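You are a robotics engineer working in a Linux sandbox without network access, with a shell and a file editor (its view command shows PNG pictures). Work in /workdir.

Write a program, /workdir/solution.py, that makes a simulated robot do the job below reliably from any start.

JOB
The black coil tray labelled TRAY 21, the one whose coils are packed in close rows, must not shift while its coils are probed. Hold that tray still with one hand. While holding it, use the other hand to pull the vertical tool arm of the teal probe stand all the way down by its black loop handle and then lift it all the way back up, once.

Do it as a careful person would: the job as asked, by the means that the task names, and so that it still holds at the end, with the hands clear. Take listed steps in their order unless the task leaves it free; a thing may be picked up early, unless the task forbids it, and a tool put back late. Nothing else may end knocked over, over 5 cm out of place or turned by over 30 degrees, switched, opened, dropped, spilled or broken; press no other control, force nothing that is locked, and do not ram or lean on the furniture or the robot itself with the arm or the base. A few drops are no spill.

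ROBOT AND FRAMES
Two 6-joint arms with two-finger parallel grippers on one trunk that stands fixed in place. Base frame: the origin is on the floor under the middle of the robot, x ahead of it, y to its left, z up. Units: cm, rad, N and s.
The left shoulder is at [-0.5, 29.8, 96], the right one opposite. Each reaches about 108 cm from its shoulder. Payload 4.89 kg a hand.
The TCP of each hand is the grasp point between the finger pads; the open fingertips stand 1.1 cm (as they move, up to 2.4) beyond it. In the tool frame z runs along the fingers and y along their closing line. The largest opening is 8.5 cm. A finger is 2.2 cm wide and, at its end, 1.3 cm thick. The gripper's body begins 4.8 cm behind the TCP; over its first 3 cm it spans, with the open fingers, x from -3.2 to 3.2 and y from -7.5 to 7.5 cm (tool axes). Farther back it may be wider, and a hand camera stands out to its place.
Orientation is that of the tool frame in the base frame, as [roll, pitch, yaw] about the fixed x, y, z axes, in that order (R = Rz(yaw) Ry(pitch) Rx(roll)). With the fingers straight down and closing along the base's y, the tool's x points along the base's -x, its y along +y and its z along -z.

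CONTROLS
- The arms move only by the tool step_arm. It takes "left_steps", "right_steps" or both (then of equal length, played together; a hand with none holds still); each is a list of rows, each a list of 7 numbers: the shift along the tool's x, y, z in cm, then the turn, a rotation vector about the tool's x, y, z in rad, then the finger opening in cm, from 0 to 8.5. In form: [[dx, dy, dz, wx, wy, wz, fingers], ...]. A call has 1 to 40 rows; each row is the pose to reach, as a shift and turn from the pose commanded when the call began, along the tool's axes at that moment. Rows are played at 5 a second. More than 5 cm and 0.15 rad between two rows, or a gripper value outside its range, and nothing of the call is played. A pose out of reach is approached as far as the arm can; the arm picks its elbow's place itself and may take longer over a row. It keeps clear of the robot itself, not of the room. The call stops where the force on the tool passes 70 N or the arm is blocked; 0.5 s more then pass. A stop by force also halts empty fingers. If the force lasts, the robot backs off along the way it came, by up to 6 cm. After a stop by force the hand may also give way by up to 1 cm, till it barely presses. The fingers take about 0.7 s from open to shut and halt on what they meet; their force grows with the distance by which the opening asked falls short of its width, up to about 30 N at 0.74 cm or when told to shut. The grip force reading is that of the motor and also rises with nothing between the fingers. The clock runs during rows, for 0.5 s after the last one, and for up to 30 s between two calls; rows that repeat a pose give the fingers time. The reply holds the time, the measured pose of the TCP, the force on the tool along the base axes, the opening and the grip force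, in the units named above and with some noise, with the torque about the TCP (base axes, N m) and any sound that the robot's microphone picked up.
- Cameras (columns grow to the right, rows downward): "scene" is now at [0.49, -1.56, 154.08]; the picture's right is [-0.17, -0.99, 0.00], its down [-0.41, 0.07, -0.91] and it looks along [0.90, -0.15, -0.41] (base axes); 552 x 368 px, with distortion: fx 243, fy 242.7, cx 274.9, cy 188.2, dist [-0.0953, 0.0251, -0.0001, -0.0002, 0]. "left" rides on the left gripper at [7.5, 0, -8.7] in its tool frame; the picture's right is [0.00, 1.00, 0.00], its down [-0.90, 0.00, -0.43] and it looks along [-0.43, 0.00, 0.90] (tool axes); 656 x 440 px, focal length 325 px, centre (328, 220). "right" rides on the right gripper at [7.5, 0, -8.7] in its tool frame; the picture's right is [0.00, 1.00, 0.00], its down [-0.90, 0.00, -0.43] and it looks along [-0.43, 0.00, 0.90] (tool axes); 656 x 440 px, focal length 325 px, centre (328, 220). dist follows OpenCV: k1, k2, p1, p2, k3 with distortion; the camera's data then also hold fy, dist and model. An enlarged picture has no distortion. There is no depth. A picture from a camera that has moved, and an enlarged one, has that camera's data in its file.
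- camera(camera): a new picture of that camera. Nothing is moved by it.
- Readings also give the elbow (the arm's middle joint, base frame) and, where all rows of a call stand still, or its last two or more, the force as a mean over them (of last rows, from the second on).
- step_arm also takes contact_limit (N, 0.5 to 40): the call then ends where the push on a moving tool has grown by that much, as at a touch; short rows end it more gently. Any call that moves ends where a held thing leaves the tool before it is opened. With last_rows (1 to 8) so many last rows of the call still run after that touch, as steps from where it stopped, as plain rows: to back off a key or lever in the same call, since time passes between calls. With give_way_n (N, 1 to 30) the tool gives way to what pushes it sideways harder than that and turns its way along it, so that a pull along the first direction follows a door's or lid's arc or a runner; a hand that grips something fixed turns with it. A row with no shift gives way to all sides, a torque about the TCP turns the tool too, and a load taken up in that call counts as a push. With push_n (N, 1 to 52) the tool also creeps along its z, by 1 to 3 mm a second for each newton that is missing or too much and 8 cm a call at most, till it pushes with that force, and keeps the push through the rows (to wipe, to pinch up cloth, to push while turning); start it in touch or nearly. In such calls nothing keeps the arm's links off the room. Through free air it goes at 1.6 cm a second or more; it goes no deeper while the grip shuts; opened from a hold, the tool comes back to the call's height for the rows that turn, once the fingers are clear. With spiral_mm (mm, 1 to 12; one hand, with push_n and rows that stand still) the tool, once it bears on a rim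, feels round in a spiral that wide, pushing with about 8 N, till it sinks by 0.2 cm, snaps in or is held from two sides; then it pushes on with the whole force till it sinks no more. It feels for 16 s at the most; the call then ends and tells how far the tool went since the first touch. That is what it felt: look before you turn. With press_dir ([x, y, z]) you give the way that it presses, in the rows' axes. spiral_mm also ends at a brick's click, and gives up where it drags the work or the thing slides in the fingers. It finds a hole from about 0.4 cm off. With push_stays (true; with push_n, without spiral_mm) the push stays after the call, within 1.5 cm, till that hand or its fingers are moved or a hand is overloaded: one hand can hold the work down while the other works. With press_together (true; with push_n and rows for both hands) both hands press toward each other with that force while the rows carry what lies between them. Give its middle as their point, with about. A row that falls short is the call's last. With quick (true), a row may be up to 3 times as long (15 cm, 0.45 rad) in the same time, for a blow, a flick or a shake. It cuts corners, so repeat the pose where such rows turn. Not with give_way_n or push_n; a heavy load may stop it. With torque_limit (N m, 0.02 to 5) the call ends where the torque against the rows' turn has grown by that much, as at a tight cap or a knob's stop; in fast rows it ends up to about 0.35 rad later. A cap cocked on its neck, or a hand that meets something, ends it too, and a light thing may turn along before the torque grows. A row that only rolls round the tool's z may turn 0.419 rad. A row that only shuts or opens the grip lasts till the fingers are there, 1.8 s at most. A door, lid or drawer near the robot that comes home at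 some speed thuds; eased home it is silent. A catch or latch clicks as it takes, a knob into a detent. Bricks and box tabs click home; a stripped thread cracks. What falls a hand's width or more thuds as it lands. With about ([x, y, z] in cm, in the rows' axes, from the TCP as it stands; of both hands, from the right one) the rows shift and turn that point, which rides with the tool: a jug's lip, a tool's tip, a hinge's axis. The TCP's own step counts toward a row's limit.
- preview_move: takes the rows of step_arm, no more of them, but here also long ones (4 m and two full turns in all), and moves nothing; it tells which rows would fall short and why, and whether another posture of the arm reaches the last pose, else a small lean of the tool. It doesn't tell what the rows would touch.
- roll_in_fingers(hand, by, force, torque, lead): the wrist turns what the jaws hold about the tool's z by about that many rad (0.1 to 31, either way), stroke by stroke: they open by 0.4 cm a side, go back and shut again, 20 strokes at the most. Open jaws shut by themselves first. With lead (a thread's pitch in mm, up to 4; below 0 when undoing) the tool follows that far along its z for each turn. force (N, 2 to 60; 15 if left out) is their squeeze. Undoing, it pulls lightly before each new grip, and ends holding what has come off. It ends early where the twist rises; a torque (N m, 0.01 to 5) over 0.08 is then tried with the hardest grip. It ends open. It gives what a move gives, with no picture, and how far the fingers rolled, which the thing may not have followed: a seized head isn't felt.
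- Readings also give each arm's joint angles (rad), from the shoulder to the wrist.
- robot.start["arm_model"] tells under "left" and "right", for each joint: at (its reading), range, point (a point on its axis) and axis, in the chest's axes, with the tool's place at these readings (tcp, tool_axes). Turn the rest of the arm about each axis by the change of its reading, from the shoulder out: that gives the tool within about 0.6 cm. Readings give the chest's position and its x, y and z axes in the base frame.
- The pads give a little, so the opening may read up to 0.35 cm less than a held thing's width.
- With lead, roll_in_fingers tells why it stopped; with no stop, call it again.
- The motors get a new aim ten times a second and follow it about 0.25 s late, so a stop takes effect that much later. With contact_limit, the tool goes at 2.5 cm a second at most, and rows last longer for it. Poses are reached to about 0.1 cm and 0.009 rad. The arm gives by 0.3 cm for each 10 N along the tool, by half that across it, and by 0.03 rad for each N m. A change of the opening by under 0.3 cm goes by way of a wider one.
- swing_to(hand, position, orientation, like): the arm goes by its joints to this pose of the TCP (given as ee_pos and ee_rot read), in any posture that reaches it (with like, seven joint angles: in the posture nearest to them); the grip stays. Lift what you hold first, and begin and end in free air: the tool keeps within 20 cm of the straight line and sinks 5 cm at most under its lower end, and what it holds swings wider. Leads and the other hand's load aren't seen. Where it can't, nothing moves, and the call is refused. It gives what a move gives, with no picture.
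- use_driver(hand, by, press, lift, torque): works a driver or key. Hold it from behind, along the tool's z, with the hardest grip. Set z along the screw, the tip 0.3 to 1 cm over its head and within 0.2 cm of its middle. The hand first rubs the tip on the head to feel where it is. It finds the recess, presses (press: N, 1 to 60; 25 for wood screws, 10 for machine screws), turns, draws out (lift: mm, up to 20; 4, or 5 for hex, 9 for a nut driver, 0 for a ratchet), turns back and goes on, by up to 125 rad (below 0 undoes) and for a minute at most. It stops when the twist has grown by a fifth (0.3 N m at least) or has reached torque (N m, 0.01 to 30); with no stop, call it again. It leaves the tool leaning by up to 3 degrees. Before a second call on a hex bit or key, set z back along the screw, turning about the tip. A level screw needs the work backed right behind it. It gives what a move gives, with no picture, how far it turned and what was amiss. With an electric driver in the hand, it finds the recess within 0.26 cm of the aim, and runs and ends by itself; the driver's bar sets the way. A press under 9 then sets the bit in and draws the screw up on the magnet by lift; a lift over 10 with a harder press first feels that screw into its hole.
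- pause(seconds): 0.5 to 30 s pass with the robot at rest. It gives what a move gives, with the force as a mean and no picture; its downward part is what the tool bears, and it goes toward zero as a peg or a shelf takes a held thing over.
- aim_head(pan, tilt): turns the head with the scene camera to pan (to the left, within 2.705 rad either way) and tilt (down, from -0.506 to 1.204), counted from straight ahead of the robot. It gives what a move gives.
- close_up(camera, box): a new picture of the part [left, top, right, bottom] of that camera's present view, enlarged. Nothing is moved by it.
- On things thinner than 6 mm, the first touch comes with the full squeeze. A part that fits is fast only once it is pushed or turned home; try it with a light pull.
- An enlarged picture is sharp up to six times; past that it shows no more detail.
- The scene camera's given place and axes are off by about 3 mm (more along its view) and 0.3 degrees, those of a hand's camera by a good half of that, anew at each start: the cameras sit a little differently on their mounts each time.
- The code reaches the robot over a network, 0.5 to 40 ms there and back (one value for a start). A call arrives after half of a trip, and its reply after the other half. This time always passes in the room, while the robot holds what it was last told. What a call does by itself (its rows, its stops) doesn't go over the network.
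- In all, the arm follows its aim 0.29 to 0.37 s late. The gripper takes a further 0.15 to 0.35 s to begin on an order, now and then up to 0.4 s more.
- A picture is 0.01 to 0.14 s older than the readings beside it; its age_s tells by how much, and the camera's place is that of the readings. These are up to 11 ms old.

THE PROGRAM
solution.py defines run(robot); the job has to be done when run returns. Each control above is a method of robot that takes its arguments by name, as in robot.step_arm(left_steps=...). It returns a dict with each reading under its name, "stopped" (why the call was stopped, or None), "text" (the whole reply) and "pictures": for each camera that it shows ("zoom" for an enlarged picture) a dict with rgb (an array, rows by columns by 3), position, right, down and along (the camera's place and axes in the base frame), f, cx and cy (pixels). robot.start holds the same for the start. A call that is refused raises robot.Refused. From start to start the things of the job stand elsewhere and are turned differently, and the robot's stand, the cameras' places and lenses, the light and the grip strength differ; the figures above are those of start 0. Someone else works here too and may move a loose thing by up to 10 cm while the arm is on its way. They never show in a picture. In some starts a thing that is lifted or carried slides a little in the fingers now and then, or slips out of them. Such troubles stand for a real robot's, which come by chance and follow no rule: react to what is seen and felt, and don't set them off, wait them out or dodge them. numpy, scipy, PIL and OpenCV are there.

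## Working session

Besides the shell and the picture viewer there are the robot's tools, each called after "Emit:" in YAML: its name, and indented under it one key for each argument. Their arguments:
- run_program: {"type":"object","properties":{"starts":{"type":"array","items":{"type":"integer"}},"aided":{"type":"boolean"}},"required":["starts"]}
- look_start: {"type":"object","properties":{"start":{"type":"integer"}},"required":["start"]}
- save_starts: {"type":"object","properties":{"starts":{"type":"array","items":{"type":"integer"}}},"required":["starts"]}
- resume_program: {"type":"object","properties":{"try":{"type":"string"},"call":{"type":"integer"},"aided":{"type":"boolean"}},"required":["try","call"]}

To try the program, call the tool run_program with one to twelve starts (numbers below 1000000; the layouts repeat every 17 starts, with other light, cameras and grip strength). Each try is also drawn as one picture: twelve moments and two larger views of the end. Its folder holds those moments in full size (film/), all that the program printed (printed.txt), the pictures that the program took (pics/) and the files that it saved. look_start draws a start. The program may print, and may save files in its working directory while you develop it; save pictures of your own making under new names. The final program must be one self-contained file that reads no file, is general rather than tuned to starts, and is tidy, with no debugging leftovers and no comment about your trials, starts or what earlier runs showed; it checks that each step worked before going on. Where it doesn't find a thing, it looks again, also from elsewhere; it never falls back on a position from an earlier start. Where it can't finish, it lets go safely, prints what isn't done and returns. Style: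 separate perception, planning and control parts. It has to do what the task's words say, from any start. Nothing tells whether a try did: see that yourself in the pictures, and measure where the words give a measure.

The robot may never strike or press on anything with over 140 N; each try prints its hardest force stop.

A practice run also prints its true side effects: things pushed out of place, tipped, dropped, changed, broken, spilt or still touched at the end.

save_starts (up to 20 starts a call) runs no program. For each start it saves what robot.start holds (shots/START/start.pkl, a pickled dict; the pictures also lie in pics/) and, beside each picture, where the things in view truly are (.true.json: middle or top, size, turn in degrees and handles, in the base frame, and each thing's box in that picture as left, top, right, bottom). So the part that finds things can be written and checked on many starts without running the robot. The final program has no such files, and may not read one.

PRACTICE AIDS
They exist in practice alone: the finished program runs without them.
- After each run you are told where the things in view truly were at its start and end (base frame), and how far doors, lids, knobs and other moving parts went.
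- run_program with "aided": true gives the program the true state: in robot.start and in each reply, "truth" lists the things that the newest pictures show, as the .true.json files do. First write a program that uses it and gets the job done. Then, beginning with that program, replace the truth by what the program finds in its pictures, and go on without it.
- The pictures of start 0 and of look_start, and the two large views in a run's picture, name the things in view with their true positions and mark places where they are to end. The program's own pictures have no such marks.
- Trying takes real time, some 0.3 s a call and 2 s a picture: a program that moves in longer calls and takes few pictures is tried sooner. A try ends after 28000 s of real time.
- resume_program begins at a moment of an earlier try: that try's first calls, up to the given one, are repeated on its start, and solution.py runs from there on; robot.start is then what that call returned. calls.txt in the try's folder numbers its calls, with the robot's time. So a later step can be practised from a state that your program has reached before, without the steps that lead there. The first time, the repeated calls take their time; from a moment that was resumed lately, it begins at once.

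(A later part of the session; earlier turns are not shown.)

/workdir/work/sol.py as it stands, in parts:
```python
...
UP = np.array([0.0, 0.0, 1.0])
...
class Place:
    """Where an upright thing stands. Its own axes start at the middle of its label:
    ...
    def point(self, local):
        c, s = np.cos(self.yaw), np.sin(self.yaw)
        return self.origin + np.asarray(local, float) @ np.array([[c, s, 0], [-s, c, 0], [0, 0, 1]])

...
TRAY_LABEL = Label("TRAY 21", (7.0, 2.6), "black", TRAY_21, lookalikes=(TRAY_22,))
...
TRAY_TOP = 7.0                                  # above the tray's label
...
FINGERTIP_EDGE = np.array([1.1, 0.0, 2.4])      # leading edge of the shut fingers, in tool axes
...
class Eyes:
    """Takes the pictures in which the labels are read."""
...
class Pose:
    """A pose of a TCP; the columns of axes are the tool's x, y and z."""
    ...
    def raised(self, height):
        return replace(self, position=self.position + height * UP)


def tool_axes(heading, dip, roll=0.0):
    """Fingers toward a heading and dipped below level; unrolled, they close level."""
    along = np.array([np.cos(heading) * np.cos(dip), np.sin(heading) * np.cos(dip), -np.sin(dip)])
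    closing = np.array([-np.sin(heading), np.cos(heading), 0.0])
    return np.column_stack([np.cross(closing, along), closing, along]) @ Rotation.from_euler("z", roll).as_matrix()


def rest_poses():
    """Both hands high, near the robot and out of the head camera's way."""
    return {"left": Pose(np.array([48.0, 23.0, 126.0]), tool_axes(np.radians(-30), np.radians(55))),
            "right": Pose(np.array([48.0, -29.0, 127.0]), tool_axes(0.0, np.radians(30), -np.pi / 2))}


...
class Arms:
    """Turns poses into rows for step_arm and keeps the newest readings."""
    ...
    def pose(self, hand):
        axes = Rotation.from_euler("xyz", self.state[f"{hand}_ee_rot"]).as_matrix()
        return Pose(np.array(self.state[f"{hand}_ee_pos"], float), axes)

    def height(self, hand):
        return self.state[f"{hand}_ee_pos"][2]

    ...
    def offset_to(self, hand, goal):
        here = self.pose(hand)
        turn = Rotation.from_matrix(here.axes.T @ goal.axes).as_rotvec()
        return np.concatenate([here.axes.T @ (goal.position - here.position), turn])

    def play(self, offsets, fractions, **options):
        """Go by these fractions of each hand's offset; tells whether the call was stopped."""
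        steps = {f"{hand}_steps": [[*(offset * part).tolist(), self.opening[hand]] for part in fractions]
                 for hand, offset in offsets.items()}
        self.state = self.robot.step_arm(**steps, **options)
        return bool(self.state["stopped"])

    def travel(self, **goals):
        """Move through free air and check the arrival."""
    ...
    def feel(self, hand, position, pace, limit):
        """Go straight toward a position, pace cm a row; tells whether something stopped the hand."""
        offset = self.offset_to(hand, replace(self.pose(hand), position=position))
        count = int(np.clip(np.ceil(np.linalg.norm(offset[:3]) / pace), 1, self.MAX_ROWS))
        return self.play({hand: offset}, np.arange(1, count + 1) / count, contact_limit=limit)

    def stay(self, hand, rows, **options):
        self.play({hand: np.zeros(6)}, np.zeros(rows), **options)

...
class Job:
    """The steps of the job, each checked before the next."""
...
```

View /workdir/runs/010_start6/film.png

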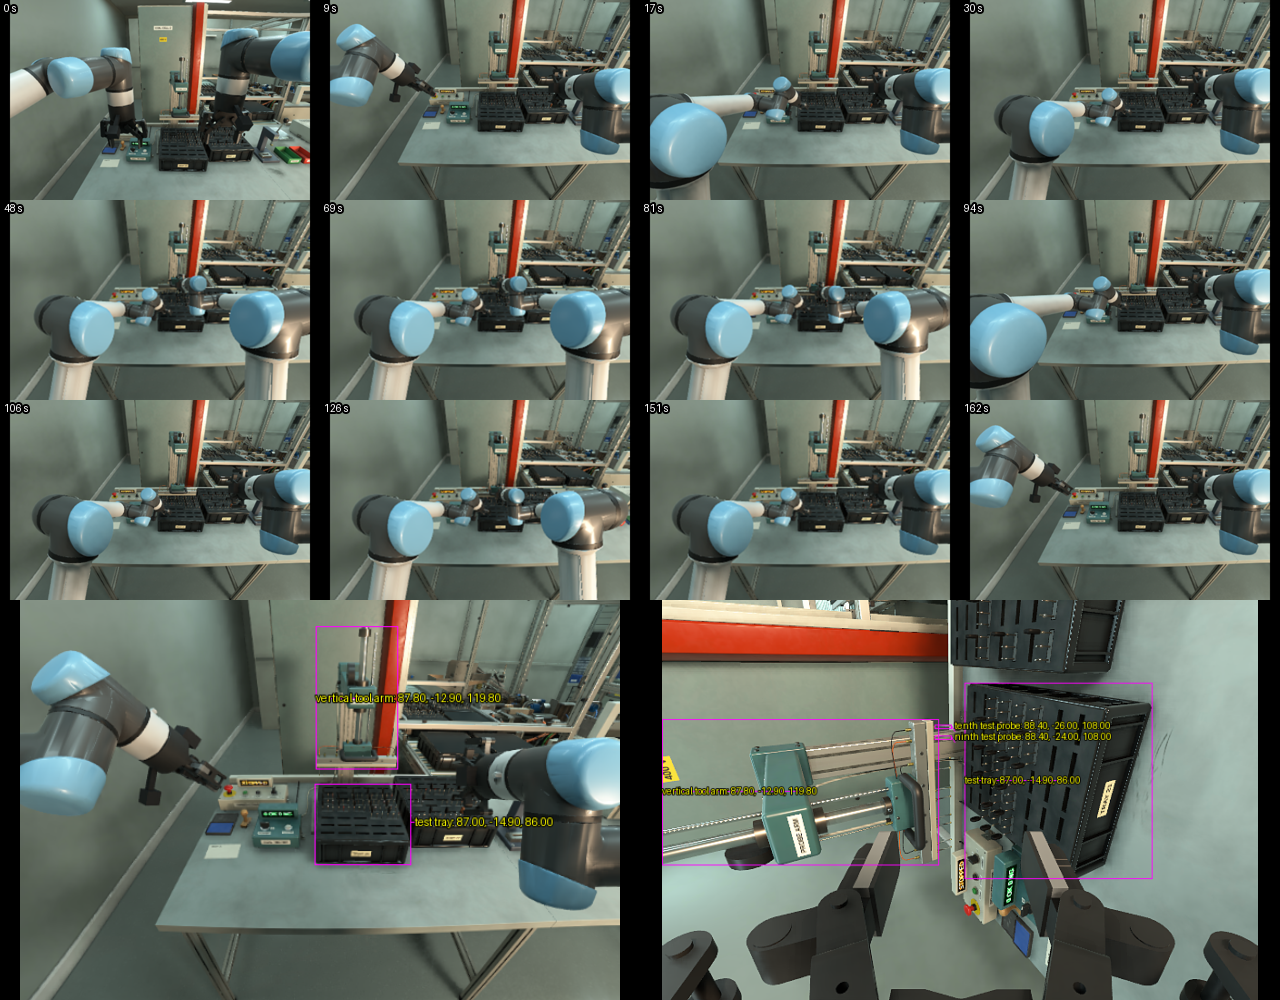

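```bash
cd /workdir && cat > work/faults2.py <<'EOF'


_run1 = run
def run(robot):
    find = Eyes.find
    Eyes.find = lambda self, camera, label, expected=None: None if camera == 'scene' else find(self, camera, label, expected)
    _run1(robot)
EOF
cat > work/faults3.py <<'EOF'


_run1 = run
def run(robot):
    T = {t['name']: t for t in robot.start['truth']}
    C = np.array(T['test tray']['centre']); yaw = (np.radians(T['test tray']['yaw']) + np.pi) % np.pi - np.pi / 2
    tray = Place(Place(C, yaw).point([-18.6, 0, -1]), yaw)
    a = Arms(robot); a.travel(**rest_poses()); a.opening['left'] = 0.0
    ax = tool_axes(yaw, np.radians(70))
    g = Pose(tray.point([5.4, 0, TRAY_TOP]) - ax @ FINGERTIP_EDGE, ax).raised(0.3)
    g = replace(g, position=g.position + [-1.2, 0, 0])
    a.travel(left=Pose(g.position + [-8, 0, 14], ax)); a.travel(left=g.raised(2))
    a.feel('left', g.raised(-2).position, 0.15, 4)
    a.stay('left', 8, push_n=40, press_dir=(ax.T @ -UP).tolist())
    d = np.array([-np.random.default_rng().uniform(0.8, 6), 0, 0])
    print('drag', d)
    a.play({'left': a.offset_to('left', Pose(a.pose('left').position + d, ax))}, np.arange(1, 21) / 20, push_n=40, press_dir=(ax.T @ -UP).tolist())
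    a.travel(left=a.pose('left').raised(2)); a.travel(left=Pose(a.pose('left').position + [-10, 0, 14], ax)); a.travel(**rest_poses())
    robot.start.update(a.state)
    _run1(robot)
EOF
cat work/sol.py work/trace.py work/faults2.py > solution.py
```

```text
(no output)
```

Emit:
run_program:
  starts: [16,2,11]
  aided: true

```text
start 16: the program ran to its end; ended at 116 s after 57 calls; force stops 0; side effects: none; picture: runs/011_start16/film.png
truly, at the start (base frame, cm): test tray middle [100.0, -4.0, 86.0], turned -90.0 degrees; vertical tool arm middle [92.8, -2.9, 119.8], slid to 0.0 (shut 0.0, open 11.4)
truly, at the end (base frame, cm): test tray middle [100.0, -4.0, 86.0], turned -90.0 degrees; vertical tool arm middle [92.8, -2.9, 119.8], slid to -0.0 (shut 0.0, open 11.4)
truly, parts that move: vertical tool arm slides from 0 (shut) to 114 (open) mm: 0 at the start, 0 to 114 on the way, -0 at the end; tester clear button slides from 0 (shut) to 4 (open) mm: -0 at the start, -0 to -0 on the way, -0 at the end; tester power switch turns from 0 (shut) to 90 (open) degrees: 90 at the start, 90 to 90 on the way, 90 at the end; first test probe slides from 0 (shut) to 6 (open) mm: -0 at the start, -0 to 3.6 on the way, -0 at the end; third test probe slides from 0 (shut) to 6 (open) mm: -0 at the start, -0 to 3.8 on the way, -0 at the end; sixth test probe slides from 0 (shut) to 6 (open) mm: -0 at the start, -0 to 3.8 on the way, -0 at the end; seventh test probe slides from 0 (shut) to 6 (open) mm: -0 at the start, -0 to -0 on the way, -0 at the end; eighth test probe slides from 0 (shut) to 6 (open) mm: -0 at the start, -0 to -0 on the way, -0 at the end
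Done: the probe arm went 11.4 cm down and back up while TRAY 21 was held still.

start 2: the program ran to its end; ended at 120 s after 92 calls; force stops 0; side effects: none; picture: runs/011_start2/film.png
truly, at the start (base frame, cm): test tray middle [68.5, -9.5, 86.0], turned -93.0 degrees; vertical tool arm middle [82.8, -7.9, 119.8], slid to 0.0 (shut 0.0, open 11.4); coil part middle [61.2, -21.1, 94.1], turned -93.0 degrees; coil part middle [65.6, -21.4, 94.1], turned -93.0 degrees
truly, at the end (base frame, cm): test tray middle [68.5, -9.5, 86.0], turned -93.0 degrees; vertical tool arm middle [82.8, -7.9, 119.8], slid to 0.0 (shut 0.0, open 11.4); coil part middle [61.2, -21.1, 94.1], turned -93.0 degrees; coil part middle [65.6, -21.4, 94.1], turned -93.0 degrees; coil part middle [66.0, -15.3, 94.1], turned -93.0 degrees; coil part middle [70.1, -21.6, 94.1], turned -93.0 degrees; tenth test probe middle [83.4, -21.0, 108.0], slid to -0.0 (shut 0.0, open 0.6); coil part middle [61.9, -9.0, 94.1], turned -93.0 degrees; ninth test probe middle [83.4, -19.0, 108.0], slid to -0.0 (shut 0.0, open 0.6); coil part middle [62.6, 3.3, 94.1], turned -93.0 degrees; coil part middle [70.4, -15.5, 94.1], turned -93.0 degrees; eighth test probe middle [83.4, -14.9, 108.0], slid to -0.0 (shut 0.0, open 0.6); coil part middle [66.3, -9.2, 94.1], turned -94.0 degrees; seventh test probe middle [83.4, -12.9, 108.0], slid to -0.0 (shut 0.0, open 0.6); coil part middle [67.0, 3.0, 94.1], turned -93.0 degrees; coil part middle [74.8, -33.8, 94.1], turned -90.0 degrees
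truly, parts that move: vertical tool arm slides from 0 (shut) to 114 (open) mm: 0 at the start, 0 to 114 on the way, 0 at the end; eighth test probe slides from 0 (shut) to 6 (open) mm: -0 at the start, -0 to -0 on the way, -0 at the end; seventh test probe slides from 0 (shut) to 6 (open) mm: -0 at the start, -0 to -0 on the way, -0 at the end; first test probe slides from 0 (shut) to 6 (open) mm: -0 at the start, -0 to -0 on the way, -0 at the end; second test probe slides from 0 (shut) to 6 (open) mm: -0 at the start, -0 to -0 on the way, -0 at the end; tenth test probe slides from 0 (shut) to 6 (open) mm: -0 at the start, -0 to -0 on the way, -0 at the end; ninth test probe slides from 0 (shut) to 6 (open) mm: -0 at the start, -0 to -0 on the way, -0 at the end; tester clear button slides from 0 (shut) to 4 (open) mm: -0 at the start, -0 to -0 on the way, -0 at the end
Done: the probe arm went 11.4 cm down and back up while TRAY 21 was held still.

start 11: the program ran to its end; ended at 114 s after 57 calls; force stops 0; side effects: none; picture: runs/011_start11/film.png
truly, at the start (base frame, cm): test tray middle [100.0, -4.0, 86.0], turned -90.0 degrees; vertical tool arm middle [92.8, -2.9, 119.8], slid to 0.0 (shut 0.0, open 11.4)
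truly, at the end (base frame, cm): test tray middle [100.0, -4.0, 86.0], turned -90.0 degrees; vertical tool arm middle [92.8, -2.9, 119.8], slid to 0.0 (shut 0.0, open 11.4)
truly, parts that move: vertical tool arm slides from 0 (shut) to 114 (open) mm: 0 at the start, 0 to 114 on the way, 0 at the end; tester clear button slides from 0 (shut) to 4 (open) mm: -0 at the start, -0 to -0 on the way, -0 at the end; eighth test probe slides from 0 (shut) to 6 (open) mm: -0 at the start, -0 to -0 on the way, -0 at the end; tester power switch turns from 0 (shut) to 90 (open) degrees: 90 at the start, 90 to 90 on the way, 90 at the end; ninth test probe slides from 0 (shut) to 6 (open) mm: -0 at the start, -0 to 3.8 on the way, 3.8 at the end; first test probe slides from 0 (shut) to 6 (open) mm: -0 at the start, -0 to 3.6 on the way, -0 at the end; third test probe slides from 0 (shut) to 6 (open) mm: -0 at the start, -0 to 3.8 on the way, -0 at the end; sixth test probe slides from 0 (shut) to 6 (open) mm: -0 at the start, -0 to 3.8 on the way, -0 at the end
Done: the probe arm went 11.4 cm down and back up while TRAY 21 was held still.
```

```bash
cd /workdir && grep -n "label\|slots" runs/011_start2/trace.txt | cut -c1-100 | head -60; cat work/sol.py work/trace.py work/faults3.py > solution.py
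```

```text
3: label PROBE ARM f 1475 (array([ 75.93,  -7.79, 116.25]), -0.4)
6: label TRAY 21 f 756 None
7: label TRAY 21 f 1490 None
8: label TRAY 21 f 1957 None
9: label TRAY 21 f 1939 None
10: label TRAY 21 f 1933 None
11: label TRAY 21 f 1933 None
12: label TRAY 21 f 1957 None
13: label TRAY 21 f 1939 None
14: label TRAY 21 f 1412 (array([68.63, -9.31, 86.5 ]), -3.2)
17: label TRAY 21 f 1461 None
18: label TRAY 21 f 1247 None
19: label TRAY 21 f 753 None
20: label TRAY 21 f 1957 None
21: label TRAY 21 f 1939 None
22: label TRAY 21 f 1933 None
23: label TRAY 21 f 1933 None
24: label TRAY 21 f 1072 (array([68.59, -9.39, 86.3 ]), -3.2)
25: slots (array([68.26, -9.34, 86.26]), -3.2)
29: label TRAY 21 f 1460 None
30: label TRAY 21 f 1254 None
31: label TRAY 21 f 753 None
32: label TRAY 21 f 1957 None
33: label TRAY 21 f 1939 None
34: label TRAY 21 f 1957 None
35: label TRAY 21 f 1957 None
36: label TRAY 21 f 1957 None
37: label TRAY 21 f 846 (array([68.56, -9.37, 86.26]), -3.2)
39: label PROBE ARM f 965 (array([ 76.  ,  -7.67, 116.25]), -0.7)
57: label TRAY 21 f 1451 None
58: label TRAY 21 f 1957 None
59: label TRAY 21 f 1254 None
60: label TRAY 21 f 966 None
61: label TRAY 21 f 1534 None
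62: label TRAY 21 f 1933 None
63: label TRAY 21 f 1933 None
64: label TRAY 21 f 1939 None
65: label TRAY 21 f 850 (array([68.59, -9.39, 86.24]), -3.2)
```

Emit:
run_program:
  starts: [10,13,15,9]
  aided: true

```text
start 10: the program ran to its end; ended at 123 s after 54 calls; force stops 0; side effects: none; picture: runs/012_start10/film.png
truly, at the start (base frame, cm): test tray middle [95.0, -9.0, 86.0], turned -90.0 degrees; vertical tool arm middle [87.8, -7.9, 119.8], slid to 0.0 (shut 0.0, open 11.4)
truly, at the end (base frame, cm): test tray middle [90.4, -9.1, 86.0], turned -90.0 degrees; vertical tool arm middle [87.8, -7.9, 119.8], slid to 0.0 (shut 0.0, open 11.4)
truly, parts that move: vertical tool arm slides from 0 (shut) to 114 (open) mm: 0 at the start, 0 to 114 on the way, 0 at the end; tester clear button slides from 0 (shut) to 4 (open) mm: -0 at the start, -0 to -0 on the way, -0 at the end; tester power switch turns from 0 (shut) to 90 (open) degrees: 90 at the start, 90 to 90 on the way, 90 at the end; first test probe slides from 0 (shut) to 6 (open) mm: -0 at the start, -0 to 4.7 on the way, -0 at the end; eighth test probe slides from 0 (shut) to 6 (open) mm: -0 at the start, -0 to 3.6 on the way, -0 at the end; second test probe slides from 0 (shut) to 6 (open) mm: -0 at the start, -0 to 4.6 on the way, -0 at the end; third test probe slides from 0 (shut) to 6 (open) mm: -0 at the start, -0 to 4.7 on the way, -0 at the end; fourth test probe slides from 0 (shut) to 6 (open) mm: -0 at the start, -0 to 4.1 on the way, -0 at the end
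drag [-5.7708763  0.         0.       ]
Done: the probe arm went 11.4 cm down and back up while TRAY 21 was held still.

start 13: the program ran to its end; ended at 120 s after 55 calls; force stops 0; side effects: none; picture: runs/012_start13/film.png
truly, at the start (base frame, cm): test tray middle [95.0, -9.0, 86.0], turned -90.0 degrees; vertical tool arm middle [87.8, -7.9, 119.8], slid to 0.0 (shut 0.0, open 11.4)
truly, at the end (base frame, cm): test tray middle [92.7, -9.1, 86.0], turned -90.0 degrees; vertical tool arm middle [87.8, -7.9, 119.8], slid to 0.0 (shut 0.0, open 11.4)
truly, parts that move: vertical tool arm slides from 0 (shut) to 114 (open) mm: 0 at the start, 0 to 114 on the way, 0 at the end; tester clear button slides from 0 (shut) to 4 (open) mm: -0 at the start, -0 to -0 on the way, -0 at the end; tester power switch turns from 0 (shut) to 90 (open) degrees: 90 at the start, 90 to 90 on the way, 90 at the end; first test probe slides from 0 (shut) to 6 (open) mm: -0 at the start, -0 to -0 on the way, -0 at the end; fourth test probe slides from 0 (shut) to 6 (open) mm: -0 at the start, -0 to -0 on the way, -0 at the end; seventh test probe slides from 0 (shut) to 6 (open) mm: -0 at the start, -0 to -0 on the way, -0 at the end; eighth test probe slides from 0 (shut) to 6 (open) mm: -0 at the start, -0 to -0 on the way, -0 at the end; second test probe slides from 0 (shut) to 6 (open) mm: -0 at the start, -0 to -0 on the way, -0 at the end
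drag [-2.8982121  0.         0.       ]
Done: the probe arm went 11.4 cm down and back up while TRAY 21 was held still.

start 15: the program ran to its end; ended at 119 s after 54 calls; force stops 0; side effects: none; picture: runs/012_start15/film.png
truly, at the start (base frame, cm): test tray middle [95.0, -9.0, 86.0], turned -90.0 degrees; vertical tool arm middle [87.8, -7.9, 119.8], slid to 0.0 (shut 0.0, open 11.4)
truly, at the end (base frame, cm): test tray middle [90.9, -9.1, 86.0], turned -90.0 degrees; vertical tool arm middle [87.8, -7.9, 119.8], slid to 0.0 (shut 0.0, open 11.4)
truly, parts that move: vertical tool arm slides from 0 (shut) to 114 (open) mm: 0 at the start, 0 to 114 on the way, 0 at the end; tester clear button slides from 0 (shut) to 4 (open) mm: -0 at the start, -0 to -0 on the way, -0 at the end; tester power switch turns from 0 (shut) to 90 (open) degrees: 90 at the start, 90 to 90 on the way, 90 at the end; first test probe slides from 0 (shut) to 6 (open) mm: -0 at the start, -0 to 4.7 on the way, -0 at the end; fourth test probe slides from 0 (shut) to 6 (open) mm: -0 at the start, -0 to -0 on the way, -0 at the end; seventh test probe slides from 0 (shut) to 6 (open) mm: -0 at the start, -0 to -0 on the way, -0 at the end; eighth test probe slides from 0 (shut) to 6 (open) mm: -0 at the start, -0 to -0 on the way, -0 at the end; second test probe slides from 0 (shut) to 6 (open) mm: -0 at the start, -0 to 4.6 on the way, -0 at the end
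drag [-4.7039719  0.         0.       ]
Done: the probe arm went 11.4 cm down and back up while TRAY 21 was held still.

start 9: the program ran to its end; ended at 124 s after 55 calls; force stops 0; side effects: none; picture: runs/012_start9/film.png
truly, at the start (base frame, cm): test tray middle [100.0, -9.0, 86.0], turned -90.0 degrees; vertical tool arm middle [92.8, -7.9, 119.8], slid to 0.0 (shut 0.0, open 11.4)
truly, at the end (base frame, cm): test tray middle [97.3, -9.0, 86.0], turned -90.0 degrees; vertical tool arm middle [92.8, -7.9, 119.8], slid to 0.0 (shut 0.0, open 11.4)
truly, parts that move: vertical tool arm slides from 0 (shut) to 114 (open) mm: 0 at the start, 0 to 114 on the way, 0 at the end; tester clear button slides from 0 (shut) to 4 (open) mm: -0 at the start, -0 to -0 on the way, -0 at the end; tester power switch turns from 0 (shut) to 90 (open) degrees: 90 at the start, 90 to 90 on the way, 90 at the end; first test probe slides from 0 (shut) to 6 (open) mm: -0 at the start, -0 to -0 on the way, -0 at the end; fourth test probe slides from 0 (shut) to 6 (open) mm: -0 at the start, -0 to -0 on the way, -0 at the end; seventh test probe slides from 0 (shut) to 6 (open) mm: -0 at the start, -0 to -0 on the way, -0 at the end; eighth test probe slides from 0 (shut) to 6 (open) mm: -0 at the start, -0 to -0 on the way, -0 at the end; second test probe slides from 0 (shut) to 6 (open) mm: -0 at the start, -0 to -0 on the way, -0 at the end
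drag [-3.32555655  0.          0.        ]
Done: the probe arm went 11.4 cm down and back up while TRAY 21 was held still.
```

```bash
cd /workdir && sed -i 's/d = np.array(\[-np.random.default_rng().uniform(0.8, 6), 0, 0\])/d = np.array([-5.2, np.random.default_rng().uniform(-2.5, 4.0), 0])/' work/faults3.py && grep "d = " work/faults3.py && cat work/sol.py work/trace.py work/faults3.py > solution.py
```

```text
    d = np.array([-5.2, np.random.default_rng().uniform(-2.5, 4.0), 0])
```

Emit:
run_program:
  starts: [10,13,15,9,4,7]
  aided: true

```text
start 10: the program ran to its end; ended at 122 s after 54 calls; force stops 0; side effects: none; picture: runs/013_start10/film.png
truly, at the start (base frame, cm): test tray middle [95.0, -9.0, 86.0], turned -90.0 degrees; vertical tool arm middle [87.8, -7.9, 119.8], slid to 0.0 (shut 0.0, open 11.4)
truly, at the end (base frame, cm): test tray middle [90.6, -9.2, 86.0], turned -90.0 degrees; vertical tool arm middle [87.8, -7.9, 119.8], slid to 0.0 (shut 0.0, open 11.4)
truly, parts that move: vertical tool arm slides from 0 (shut) to 114 (open) mm: 0 at the start, 0 to 114 on the way, 0 at the end; tester clear button slides from 0 (shut) to 4 (open) mm: -0 at the start, -0 to -0 on the way, -0 at the end; tester power switch turns from 0 (shut) to 90 (open) degrees: 90 at the start, 90 to 90 on the way, 90 at the end; first test probe slides from 0 (shut) to 6 (open) mm: -0 at the start, -0 to 4.7 on the way, -0 at the end; eighth test probe slides from 0 (shut) to 6 (open) mm: -0 at the start, -0 to 3.6 on the way, -0 at the end; second test probe slides from 0 (shut) to 6 (open) mm: -0 at the start, -0 to 4.6 on the way, -0 at the end; third test probe slides from 0 (shut) to 6 (open) mm: -0 at the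 start, -0 to 4.7 on the way, -0 at the end; fourth test probe slides from 0 (shut) to 6 (open) mm: -0 at the start, -0 to 4.1 on the way, -0 at the end
drag [-5.2        -0.05117257  0.        ]
Done: the probe arm went 11.4 cm down and back up while TRAY 21 was held still.

start 13: the program ran to its end; ended at 120 s after 56 calls; force stops 0; side effects: none; picture: runs/013_start13/film.png
truly, at the start (base frame, cm): test tray middle [95.0, -9.0, 86.0], turned -90.0 degrees; vertical tool arm middle [87.8, -7.9, 119.8], slid to 0.0 (shut 0.0, open 11.4)
truly, at the end (base frame, cm): test tray middle [90.9, -9.7, 86.0], turned -98.0 degrees; vertical tool arm middle [87.8, -7.9, 119.8], slid to 0.0 (shut 0.0, open 11.4)
truly, parts that move: vertical tool arm slides from 0 (shut) to 114 (open) mm: 0 at the start, 0 to 114 on the way, 0 at the end; tester clear button slides from 0 (shut) to 4 (open) mm: -0 at the start, -0 to -0 on the way, -0 at the end; tester power switch turns from 0 (shut) to 90 (open) degrees: 90 at the start, 90 to 90 on the way, 90 at the end; first test probe slides from 0 (shut) to 6 (open) mm: -0 at the start, -0 to -0 on the way, -0 at the end; fourth test probe slides from 0 (shut) to 6 (open) mm: -0 at the start, -0 to -0 on the way, -0 at the end; seventh test probe slides from 0 (shut) to 6 (open) mm: -0 at the start, -0 to -0 on the way, -0 at the end; second test probe slides from 0 (shut) to 6 (open) mm: -0 at the start, -0 to -0 on the way, -0 at the end; third test probe slides from 0 (shut) to 6 (open) mm: -0 at the start, -0 to -0 on the way, -0 at the end
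drag [-5.2         2.97715984  0.        ]
Done: the probe arm went 11.4 cm down and back up while TRAY 21 was held still.

start 15: the program ran to its end; ended at 120 s after 54 calls; force stops 0; side effects: none; picture: runs/013_start15/film.png
truly, at the start (base frame, cm): test tray middle [95.0, -9.0, 86.0], turned -90.0 degrees; vertical tool arm middle [87.8, -7.9, 119.8], slid to 0.0 (shut 0.0, open 11.4)
truly, at the end (base frame, cm): test tray middle [90.4, -9.0, 86.0], turned -92.0 degrees; vertical tool arm middle [87.8, -7.9, 119.8], slid to 0.0 (shut 0.0, open 11.4)
truly, parts that move: vertical tool arm slides from 0 (shut) to 114 (open) mm: 0 at the start, 0 to 114 on the way, 0 at the end; tester clear button slides from 0 (shut) to 4 (open) mm: -0 at the start, -0 to -0 on the way, -0 at the end; tester power switch turns from 0 (shut) to 90 (open) degrees: 90 at the start, 90 to 90 on the way, 90 at the end; first test probe slides from 0 (shut) to 6 (open) mm: -0 at the start, -0 to -0 on the way, -0 at the end; fourth test probe slides from 0 (shut) to 6 (open) mm: -0 at the start, -0 to 4.1 on the way, -0 at the end; seventh test probe slides from 0 (shut) to 6 (open) mm: -0 at the start, -0 to -0 on the way, -0 at the end; second test probe slides from 0 (shut) to 6 (open) mm: -0 at the start, -0 to 4.6 on the way, -0 at the end; third test probe slides from 0 (shut) to 6 (open) mm: -0 at the start, -0 to 4.7 on the way, -0 at the end
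drag [-5.2         0.97935528  0.        ]
Done: the probe arm went 11.4 cm down and back up while TRAY 21 was held still.

start 9: the program ran to its end; ended at 124 s after 55 calls; force stops 0; side effects: none; picture: runs/013_start9/film.png
truly, at the start (base frame, cm): test tray middle [100.0, -9.0, 86.0], turned -90.0 degrees; vertical tool arm middle [92.8, -7.9, 119.8], slid to 0.0 (shut 0.0, open 11.4)
truly, at the end (base frame, cm): test tray middle [95.5, -9.3, 86.0], turned -96.0 degrees; vertical tool arm middle [92.8, -7.9, 119.8], slid to 0.0 (shut 0.0, open 11.4)
truly, parts that move: vertical tool arm slides from 0 (shut) to 114 (open) mm: 0 at the start, 0 to 114 on the way, 0 at the end; tester clear button slides from 0 (shut) to 4 (open) mm: -0 at the start, -0 to -0 on the way, -0 at the end; tester power switch turns from 0 (shut) to 90 (open) degrees: 90 at the start, 90 to 90 on the way, 90 at the end; first test probe slides from 0 (shut) to 6 (open) mm: -0 at the start, -0 to -0 on the way, -0 at the end; fourth test probe slides from 0 (shut) to 6 (open) mm: -0 at the start, -0 to -0 on the way, -0 at the end; eighth test probe slides from 0 (shut) to 6 (open) mm: -0 at the start, -0 to -0 on the way, -0 at the end; second test probe slides from 0 (shut) to 6 (open) mm: -0 at the start, -0 to -0 on the way, -0 at the end; third test probe slides from 0 (shut) to 6 (open) mm: -0 at the start, -0 to -0 on the way, -0 at the end
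drag [-5.2         1.73691979  0.        ]
Done: the probe arm went 11.4 cm down and back up while TRAY 21 was held still.

start 4: the program ran to its end; ended at 120 s after 54 calls; force stops 0; side effects: none; picture: runs/013_start4/film.png
truly, at the start (base frame, cm): test tray middle [90.0, -9.0, 86.0], turned -90.0 degrees; vertical tool arm middle [82.8, -7.9, 119.8], slid to 0.0 (shut 0.0, open 11.4)
truly, at the end (base frame, cm): test tray middle [86.0, -9.1, 86.0], turned -93.0 degrees; vertical tool arm middle [82.8, -7.9, 119.8], slid to 0.0 (shut 0.0, open 11.4); tenth test probe middle [83.4, -21.0, 108.0], slid to -0.0 (shut 0.0, open 0.6); ninth test probe middle [83.4, -19.1, 108.0], slid to -0.0 (shut 0.0, open 0.6); eighth test probe middle [83.4, -14.9, 108.0], slid to -0.0 (shut 0.0, open 0.6); seventh test probe middle [83.4, -13.0, 108.0], slid to -0.0 (shut 0.0, open 0.6); coil part middle [74.8, -33.8, 94.1], turned -90.0 degrees; first test probe middle [83.4, 5.3, 108.0], slid to -0.0 (shut 0.0, open 0.6); coil part middle [74.7, -40.0, 94.1], turned -91.0 degrees
truly, parts that move: vertical tool arm slides from 0 (shut) to 114 (open) mm: 0 at the start, 0 to 114 on the way, 0 at the end; tester clear button slides from 0 (shut) to 4 (open) mm: -0 at the start, -0 to -0 on the way, -0 at the end; tester power switch turns from 0 (shut) to 90 (open) degrees: 90 at the start, 90 to 90 on the way, 90 at the end; first test probe slides from 0 (shut) to 6 (open) mm: -0 at the start, -0 to -0 on the way, -0 at the end; fourth test probe slides from 0 (shut) to 6 (open) mm: -0 at the start, -0 to -0 on the way, -0 at the end; seventh test probe slides from 0 (shut) to 6 (open) mm: -0 at the start, -0 to 5.1 on the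 way, -0 at the end; eighth test probe slides from 0 (shut) to 6 (open) mm: -0 at the start, -0 to 3.6 on the way, -0 at the end; second test probe slides from 0 (shut) to 6 (open) mm: -0 at the start, -0 to -0 on the way, -0 at the end
drag [-5.2         1.30855588  0.        ]
Done: the probe arm went 11.4 cm down and back up while TRAY 21 was held still.

start 7: the program ran to its end; ended at 119 s after 54 calls; force stops 0; side effects: none; picture: runs/013_start7/film.png
truly, at the start (base frame, cm): test tray middle [90.0, -14.0, 86.0], turned -90.0 degrees; vertical tool arm middle [82.8, -12.9, 119.8], slid to 0.0 (shut 0.0, open 11.4)
truly, at the end (base frame, cm): test tray middle [85.3, -14.4, 86.0], turned -89.0 degrees; vertical tool arm middle [82.8, -12.9, 119.8], slid to -0.0 (shut 0.0, open 11.4); tenth test probe middle [83.4, -26.0, 108.0], slid to -0.0 (shut 0.0, open 0.6); ninth test probe middle [83.4, -24.1, 108.0], slid to -0.0 (shut 0.0, open 0.6); eighth test probe middle [83.4, -19.9, 108.0], slid to -0.0 (shut 0.0, open 0.6); seventh test probe middle [83.4, -18.0, 108.0], slid to -0.0 (shut 0.0, open 0.6); coil part middle [74.8, -38.8, 94.1], turned -90.0 degrees
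truly, parts that move: vertical tool arm slides from 0 (shut) to 114 (open) mm: 0 at the start, 0 to 114 on the way, -0 at the end; tester clear button slides from 0 (shut) to 4 (open) mm: -0 at the start, -0 to -0 on the way, -0 at the end; tester power switch turns from 0 (shut) to 90 (open) degrees: 90 at the start, 90 to 90 on the way, 90 at the end; first test probe slides from 0 (shut) to 6 (open) mm: -0 at the start, -0 to -0 on the way, -0 at the end; second test probe slides from 0 (shut) to 6 (open) mm: -0 at the start, -0 to -0 on the way, -0 at the end; third test probe slides from 0 (shut) to 6 (open) mm: -0 at the start, -0 to -0 on the way, -0 at the end; fourth test probe slides from 0 (shut) to 6 (open) mm: -0 at the start, -0 to -0 on the way, -0 at the end; fifth test probe slides from 0 (shut) to 6 (open) mm: -0 at the start, -0 to -0 on the way, -0 at the end
drag [-5.2        -0.54978424  0.        ]
Done: the probe arm went 11.4 cm down and back up while TRAY 21 was held still.
```

```bash
cd /workdir && cat > work/faults4.py <<'EOF'


_run1 = run
def run(robot):
    T = {t['name']: t for t in robot.start['truth']}
    if T['test tray']['centre'][0] > 85:
        feel = Arms.feel
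        def f(self, hand, position, pace, limit):
            if hand == 'right' and limit == Job.STOP_FORCE and position[2] < 109:
                if self.height(hand) > 109.5:
                    feel(self, hand, np.array([*position[:2], 109.0]), pace, limit)
                else:
                    self.stay(hand, 2)
                return True
            return feel(self, hand, position, pace, limit)
        Arms.feel = f
        print('FAULT: blocked')
    else:
        find = Eyes.find
        Eyes.find = lambda self, camera, label, expected=None: None if label is TRAY_LABEL else find(self, camera, label, expected)
        print('FAULT: no tray label')
    _run1(robot)
EOF
cat work/sol.py work/trace.py work/faults4.py > solution.py
```

```text
(no output)
```

Emit:
run_program:
  starts: [10,2]
  aided: true

```text
start 10: the program ran to its end; ended at 76 s after 37 calls; force stops 0; side effects: none; picture: runs/014_start10/film.png
truly, at the start (base frame, cm): test tray middle [95.0, -9.0, 86.0], turned -90.0 degrees; vertical tool arm middle [87.8, -7.9, 119.8], slid to 0.0 (shut 0.0, open 11.4)
truly, at the end (base frame, cm): test tray middle [95.0, -9.0, 86.0], turned -90.0 degrees; vertical tool arm middle [87.8, -7.9, 119.8], slid to 0.0 (shut 0.0, open 11.4)
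truly, parts that move: vertical tool arm slides from 0 (shut) to 114 (open) mm: 0 at the start, 0 to 64.1 on the way, 0 at the end; tester clear button slides from 0 (shut) to 4 (open) mm: -0 at the start, -0 to -0 on the way, -0 at the end; tester power switch turns from 0 (shut) to 90 (open) degrees: 90 at the start, 90 to 90 on the way, 90 at the end; first test probe slides from 0 (shut) to 6 (open) mm: -0 at the start, -0 to -0 on the way, -0 at the end; third test probe slides from 0 (shut) to 6 (open) mm: -0 at the start, -0 to -0 on the way, -0 at the end; seventh test probe slides from 0 (shut) to 6 (open) mm: -0 at the start, -0 to -0 on the way, -0 at the end; eighth test probe slides from 0 (shut) to 6 (open) mm: -0 at the start, -0 to -0 on the way, -0 at the end; second test probe slides from 0 (shut) to 6 (open) mm: -0 at the start, -0 to -0 on the way, -0 at the end
FAULT: blocked
Not done: hold the tray still, pull the probe arm all the way down, lift it all the way up; the probe arm is blocked 4.8 cm before its stop.

start 2: the program ran to its end; ended at 28 s after 15 calls; force stops 0; side effects: none; picture: runs/014_start2/film.png
truly, at the start (base frame, cm): test tray middle [68.5, -9.5, 86.0], turned -93.0 degrees; vertical tool arm middle [82.8, -7.9, 119.8], slid to 0.0 (shut 0.0, open 11.4); coil part middle [61.2, -21.1, 94.1], turned -93.0 degrees; coil part middle [65.6, -21.4, 94.1], turned -93.0 degrees
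truly, at the end (base frame, cm): test tray middle [68.5, -9.5, 86.0], turned -93.0 degrees; vertical tool arm middle [82.8, -7.9, 119.8], slid to 0.0 (shut 0.0, open 11.4); coil part middle [61.2, -21.1, 94.1], turned -93.0 degrees; coil part middle [65.6, -21.4, 94.1], turned -93.0 degrees; coil part middle [66.0, -15.3, 94.1], turned -93.0 degrees; coil part middle [70.0, -21.6, 94.1], turned -93.0 degrees; tenth test probe middle [83.4, -21.0, 108.0], slid to -0.0 (shut 0.0, open 0.6); coil part middle [61.9, -8.9, 94.1], turned -93.0 degrees; coil part middle [62.6, 3.3, 94.1], turned -93.0 degrees; ninth test probe middle [83.4, -19.0, 108.0], slid to -0.0 (shut 0.0, open 0.6); coil part middle [70.4, -15.5, 94.1], turned -93.0 degrees; eighth test probe middle [83.4, -14.9, 108.0], slid to -0.0 (shut 0.0, open 0.6); coil part middle [66.3, -9.2, 94.1], turned -94.0 degrees; coil part middle [67.0, 3.0, 94.1], turned -93.0 degrees; seventh test probe middle [83.4, -12.9, 108.0], slid to -0.0 (shut 0.0, open 0.6); first test probe middle [83.4, 5.4, 108.0], slid to -0.0 (shut 0.0, open 0.6)
truly, parts that move: vertical tool arm slides from 0 (shut) to 114 (open) mm: 0 at the start, 0 to 0 on the way, 0 at the end; eighth test probe slides from 0 (shut) to 6 (open) mm: -0 at the start, -0 to -0 on the way, -0 at the end; seventh test probe slides from 0 (shut) to 6 (open) mm: -0 at the start, -0 to -0 on the way, -0 at the end; first test probe slides from 0 (shut) to 6 (open) mm: -0 at the start, -0 to -0 on the way, -0 at the end; second test probe slides from 0 (shut) to 6 (open) mm: -0 at the start, -0 to -0 on the way, -0 at the end; tenth test probe slides from 0 (shut) to 6 (open) mm: -0 at the start, -0 to -0 on the way, -0 at the end; ninth test probe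 slides from 0 (shut) to 6 (open) mm: -0 at the start, -0 to -0 on the way, -0 at the end
FAULT: no tray label
Not done: hold the tray still, pull the probe arm all the way down, lift it all the way up; the label TRAY 21 was not found.
```

```bash
cd /workdir && cp work/sol.py solution.py && grep -n -i "truth\|open(\|pickle\|debug\|trial\|start [0-9]" solution.py; awk 'length>120' solution.py | wc -l; wc -l solution.py; python3 - <<'EOF'
import ast,re
s=open('solution.py').read();t=ast.parse(s)
names=[n.name for n in ast.walk(t) if isinstance(n,(ast.FunctionDef,ast.ClassDef))]+[x.id for n in ast.walk(t) if isinstance(n,ast.Assign) for x in n.targets if isinstance(x,ast.Name) and x.id.isupper()]
print('unused:',[n for n in set(names) if len(re.findall(r'\b'+n+r'\b',s))<2])
EOF
```

```text
0
716 solution.py
unused: ['run']
```

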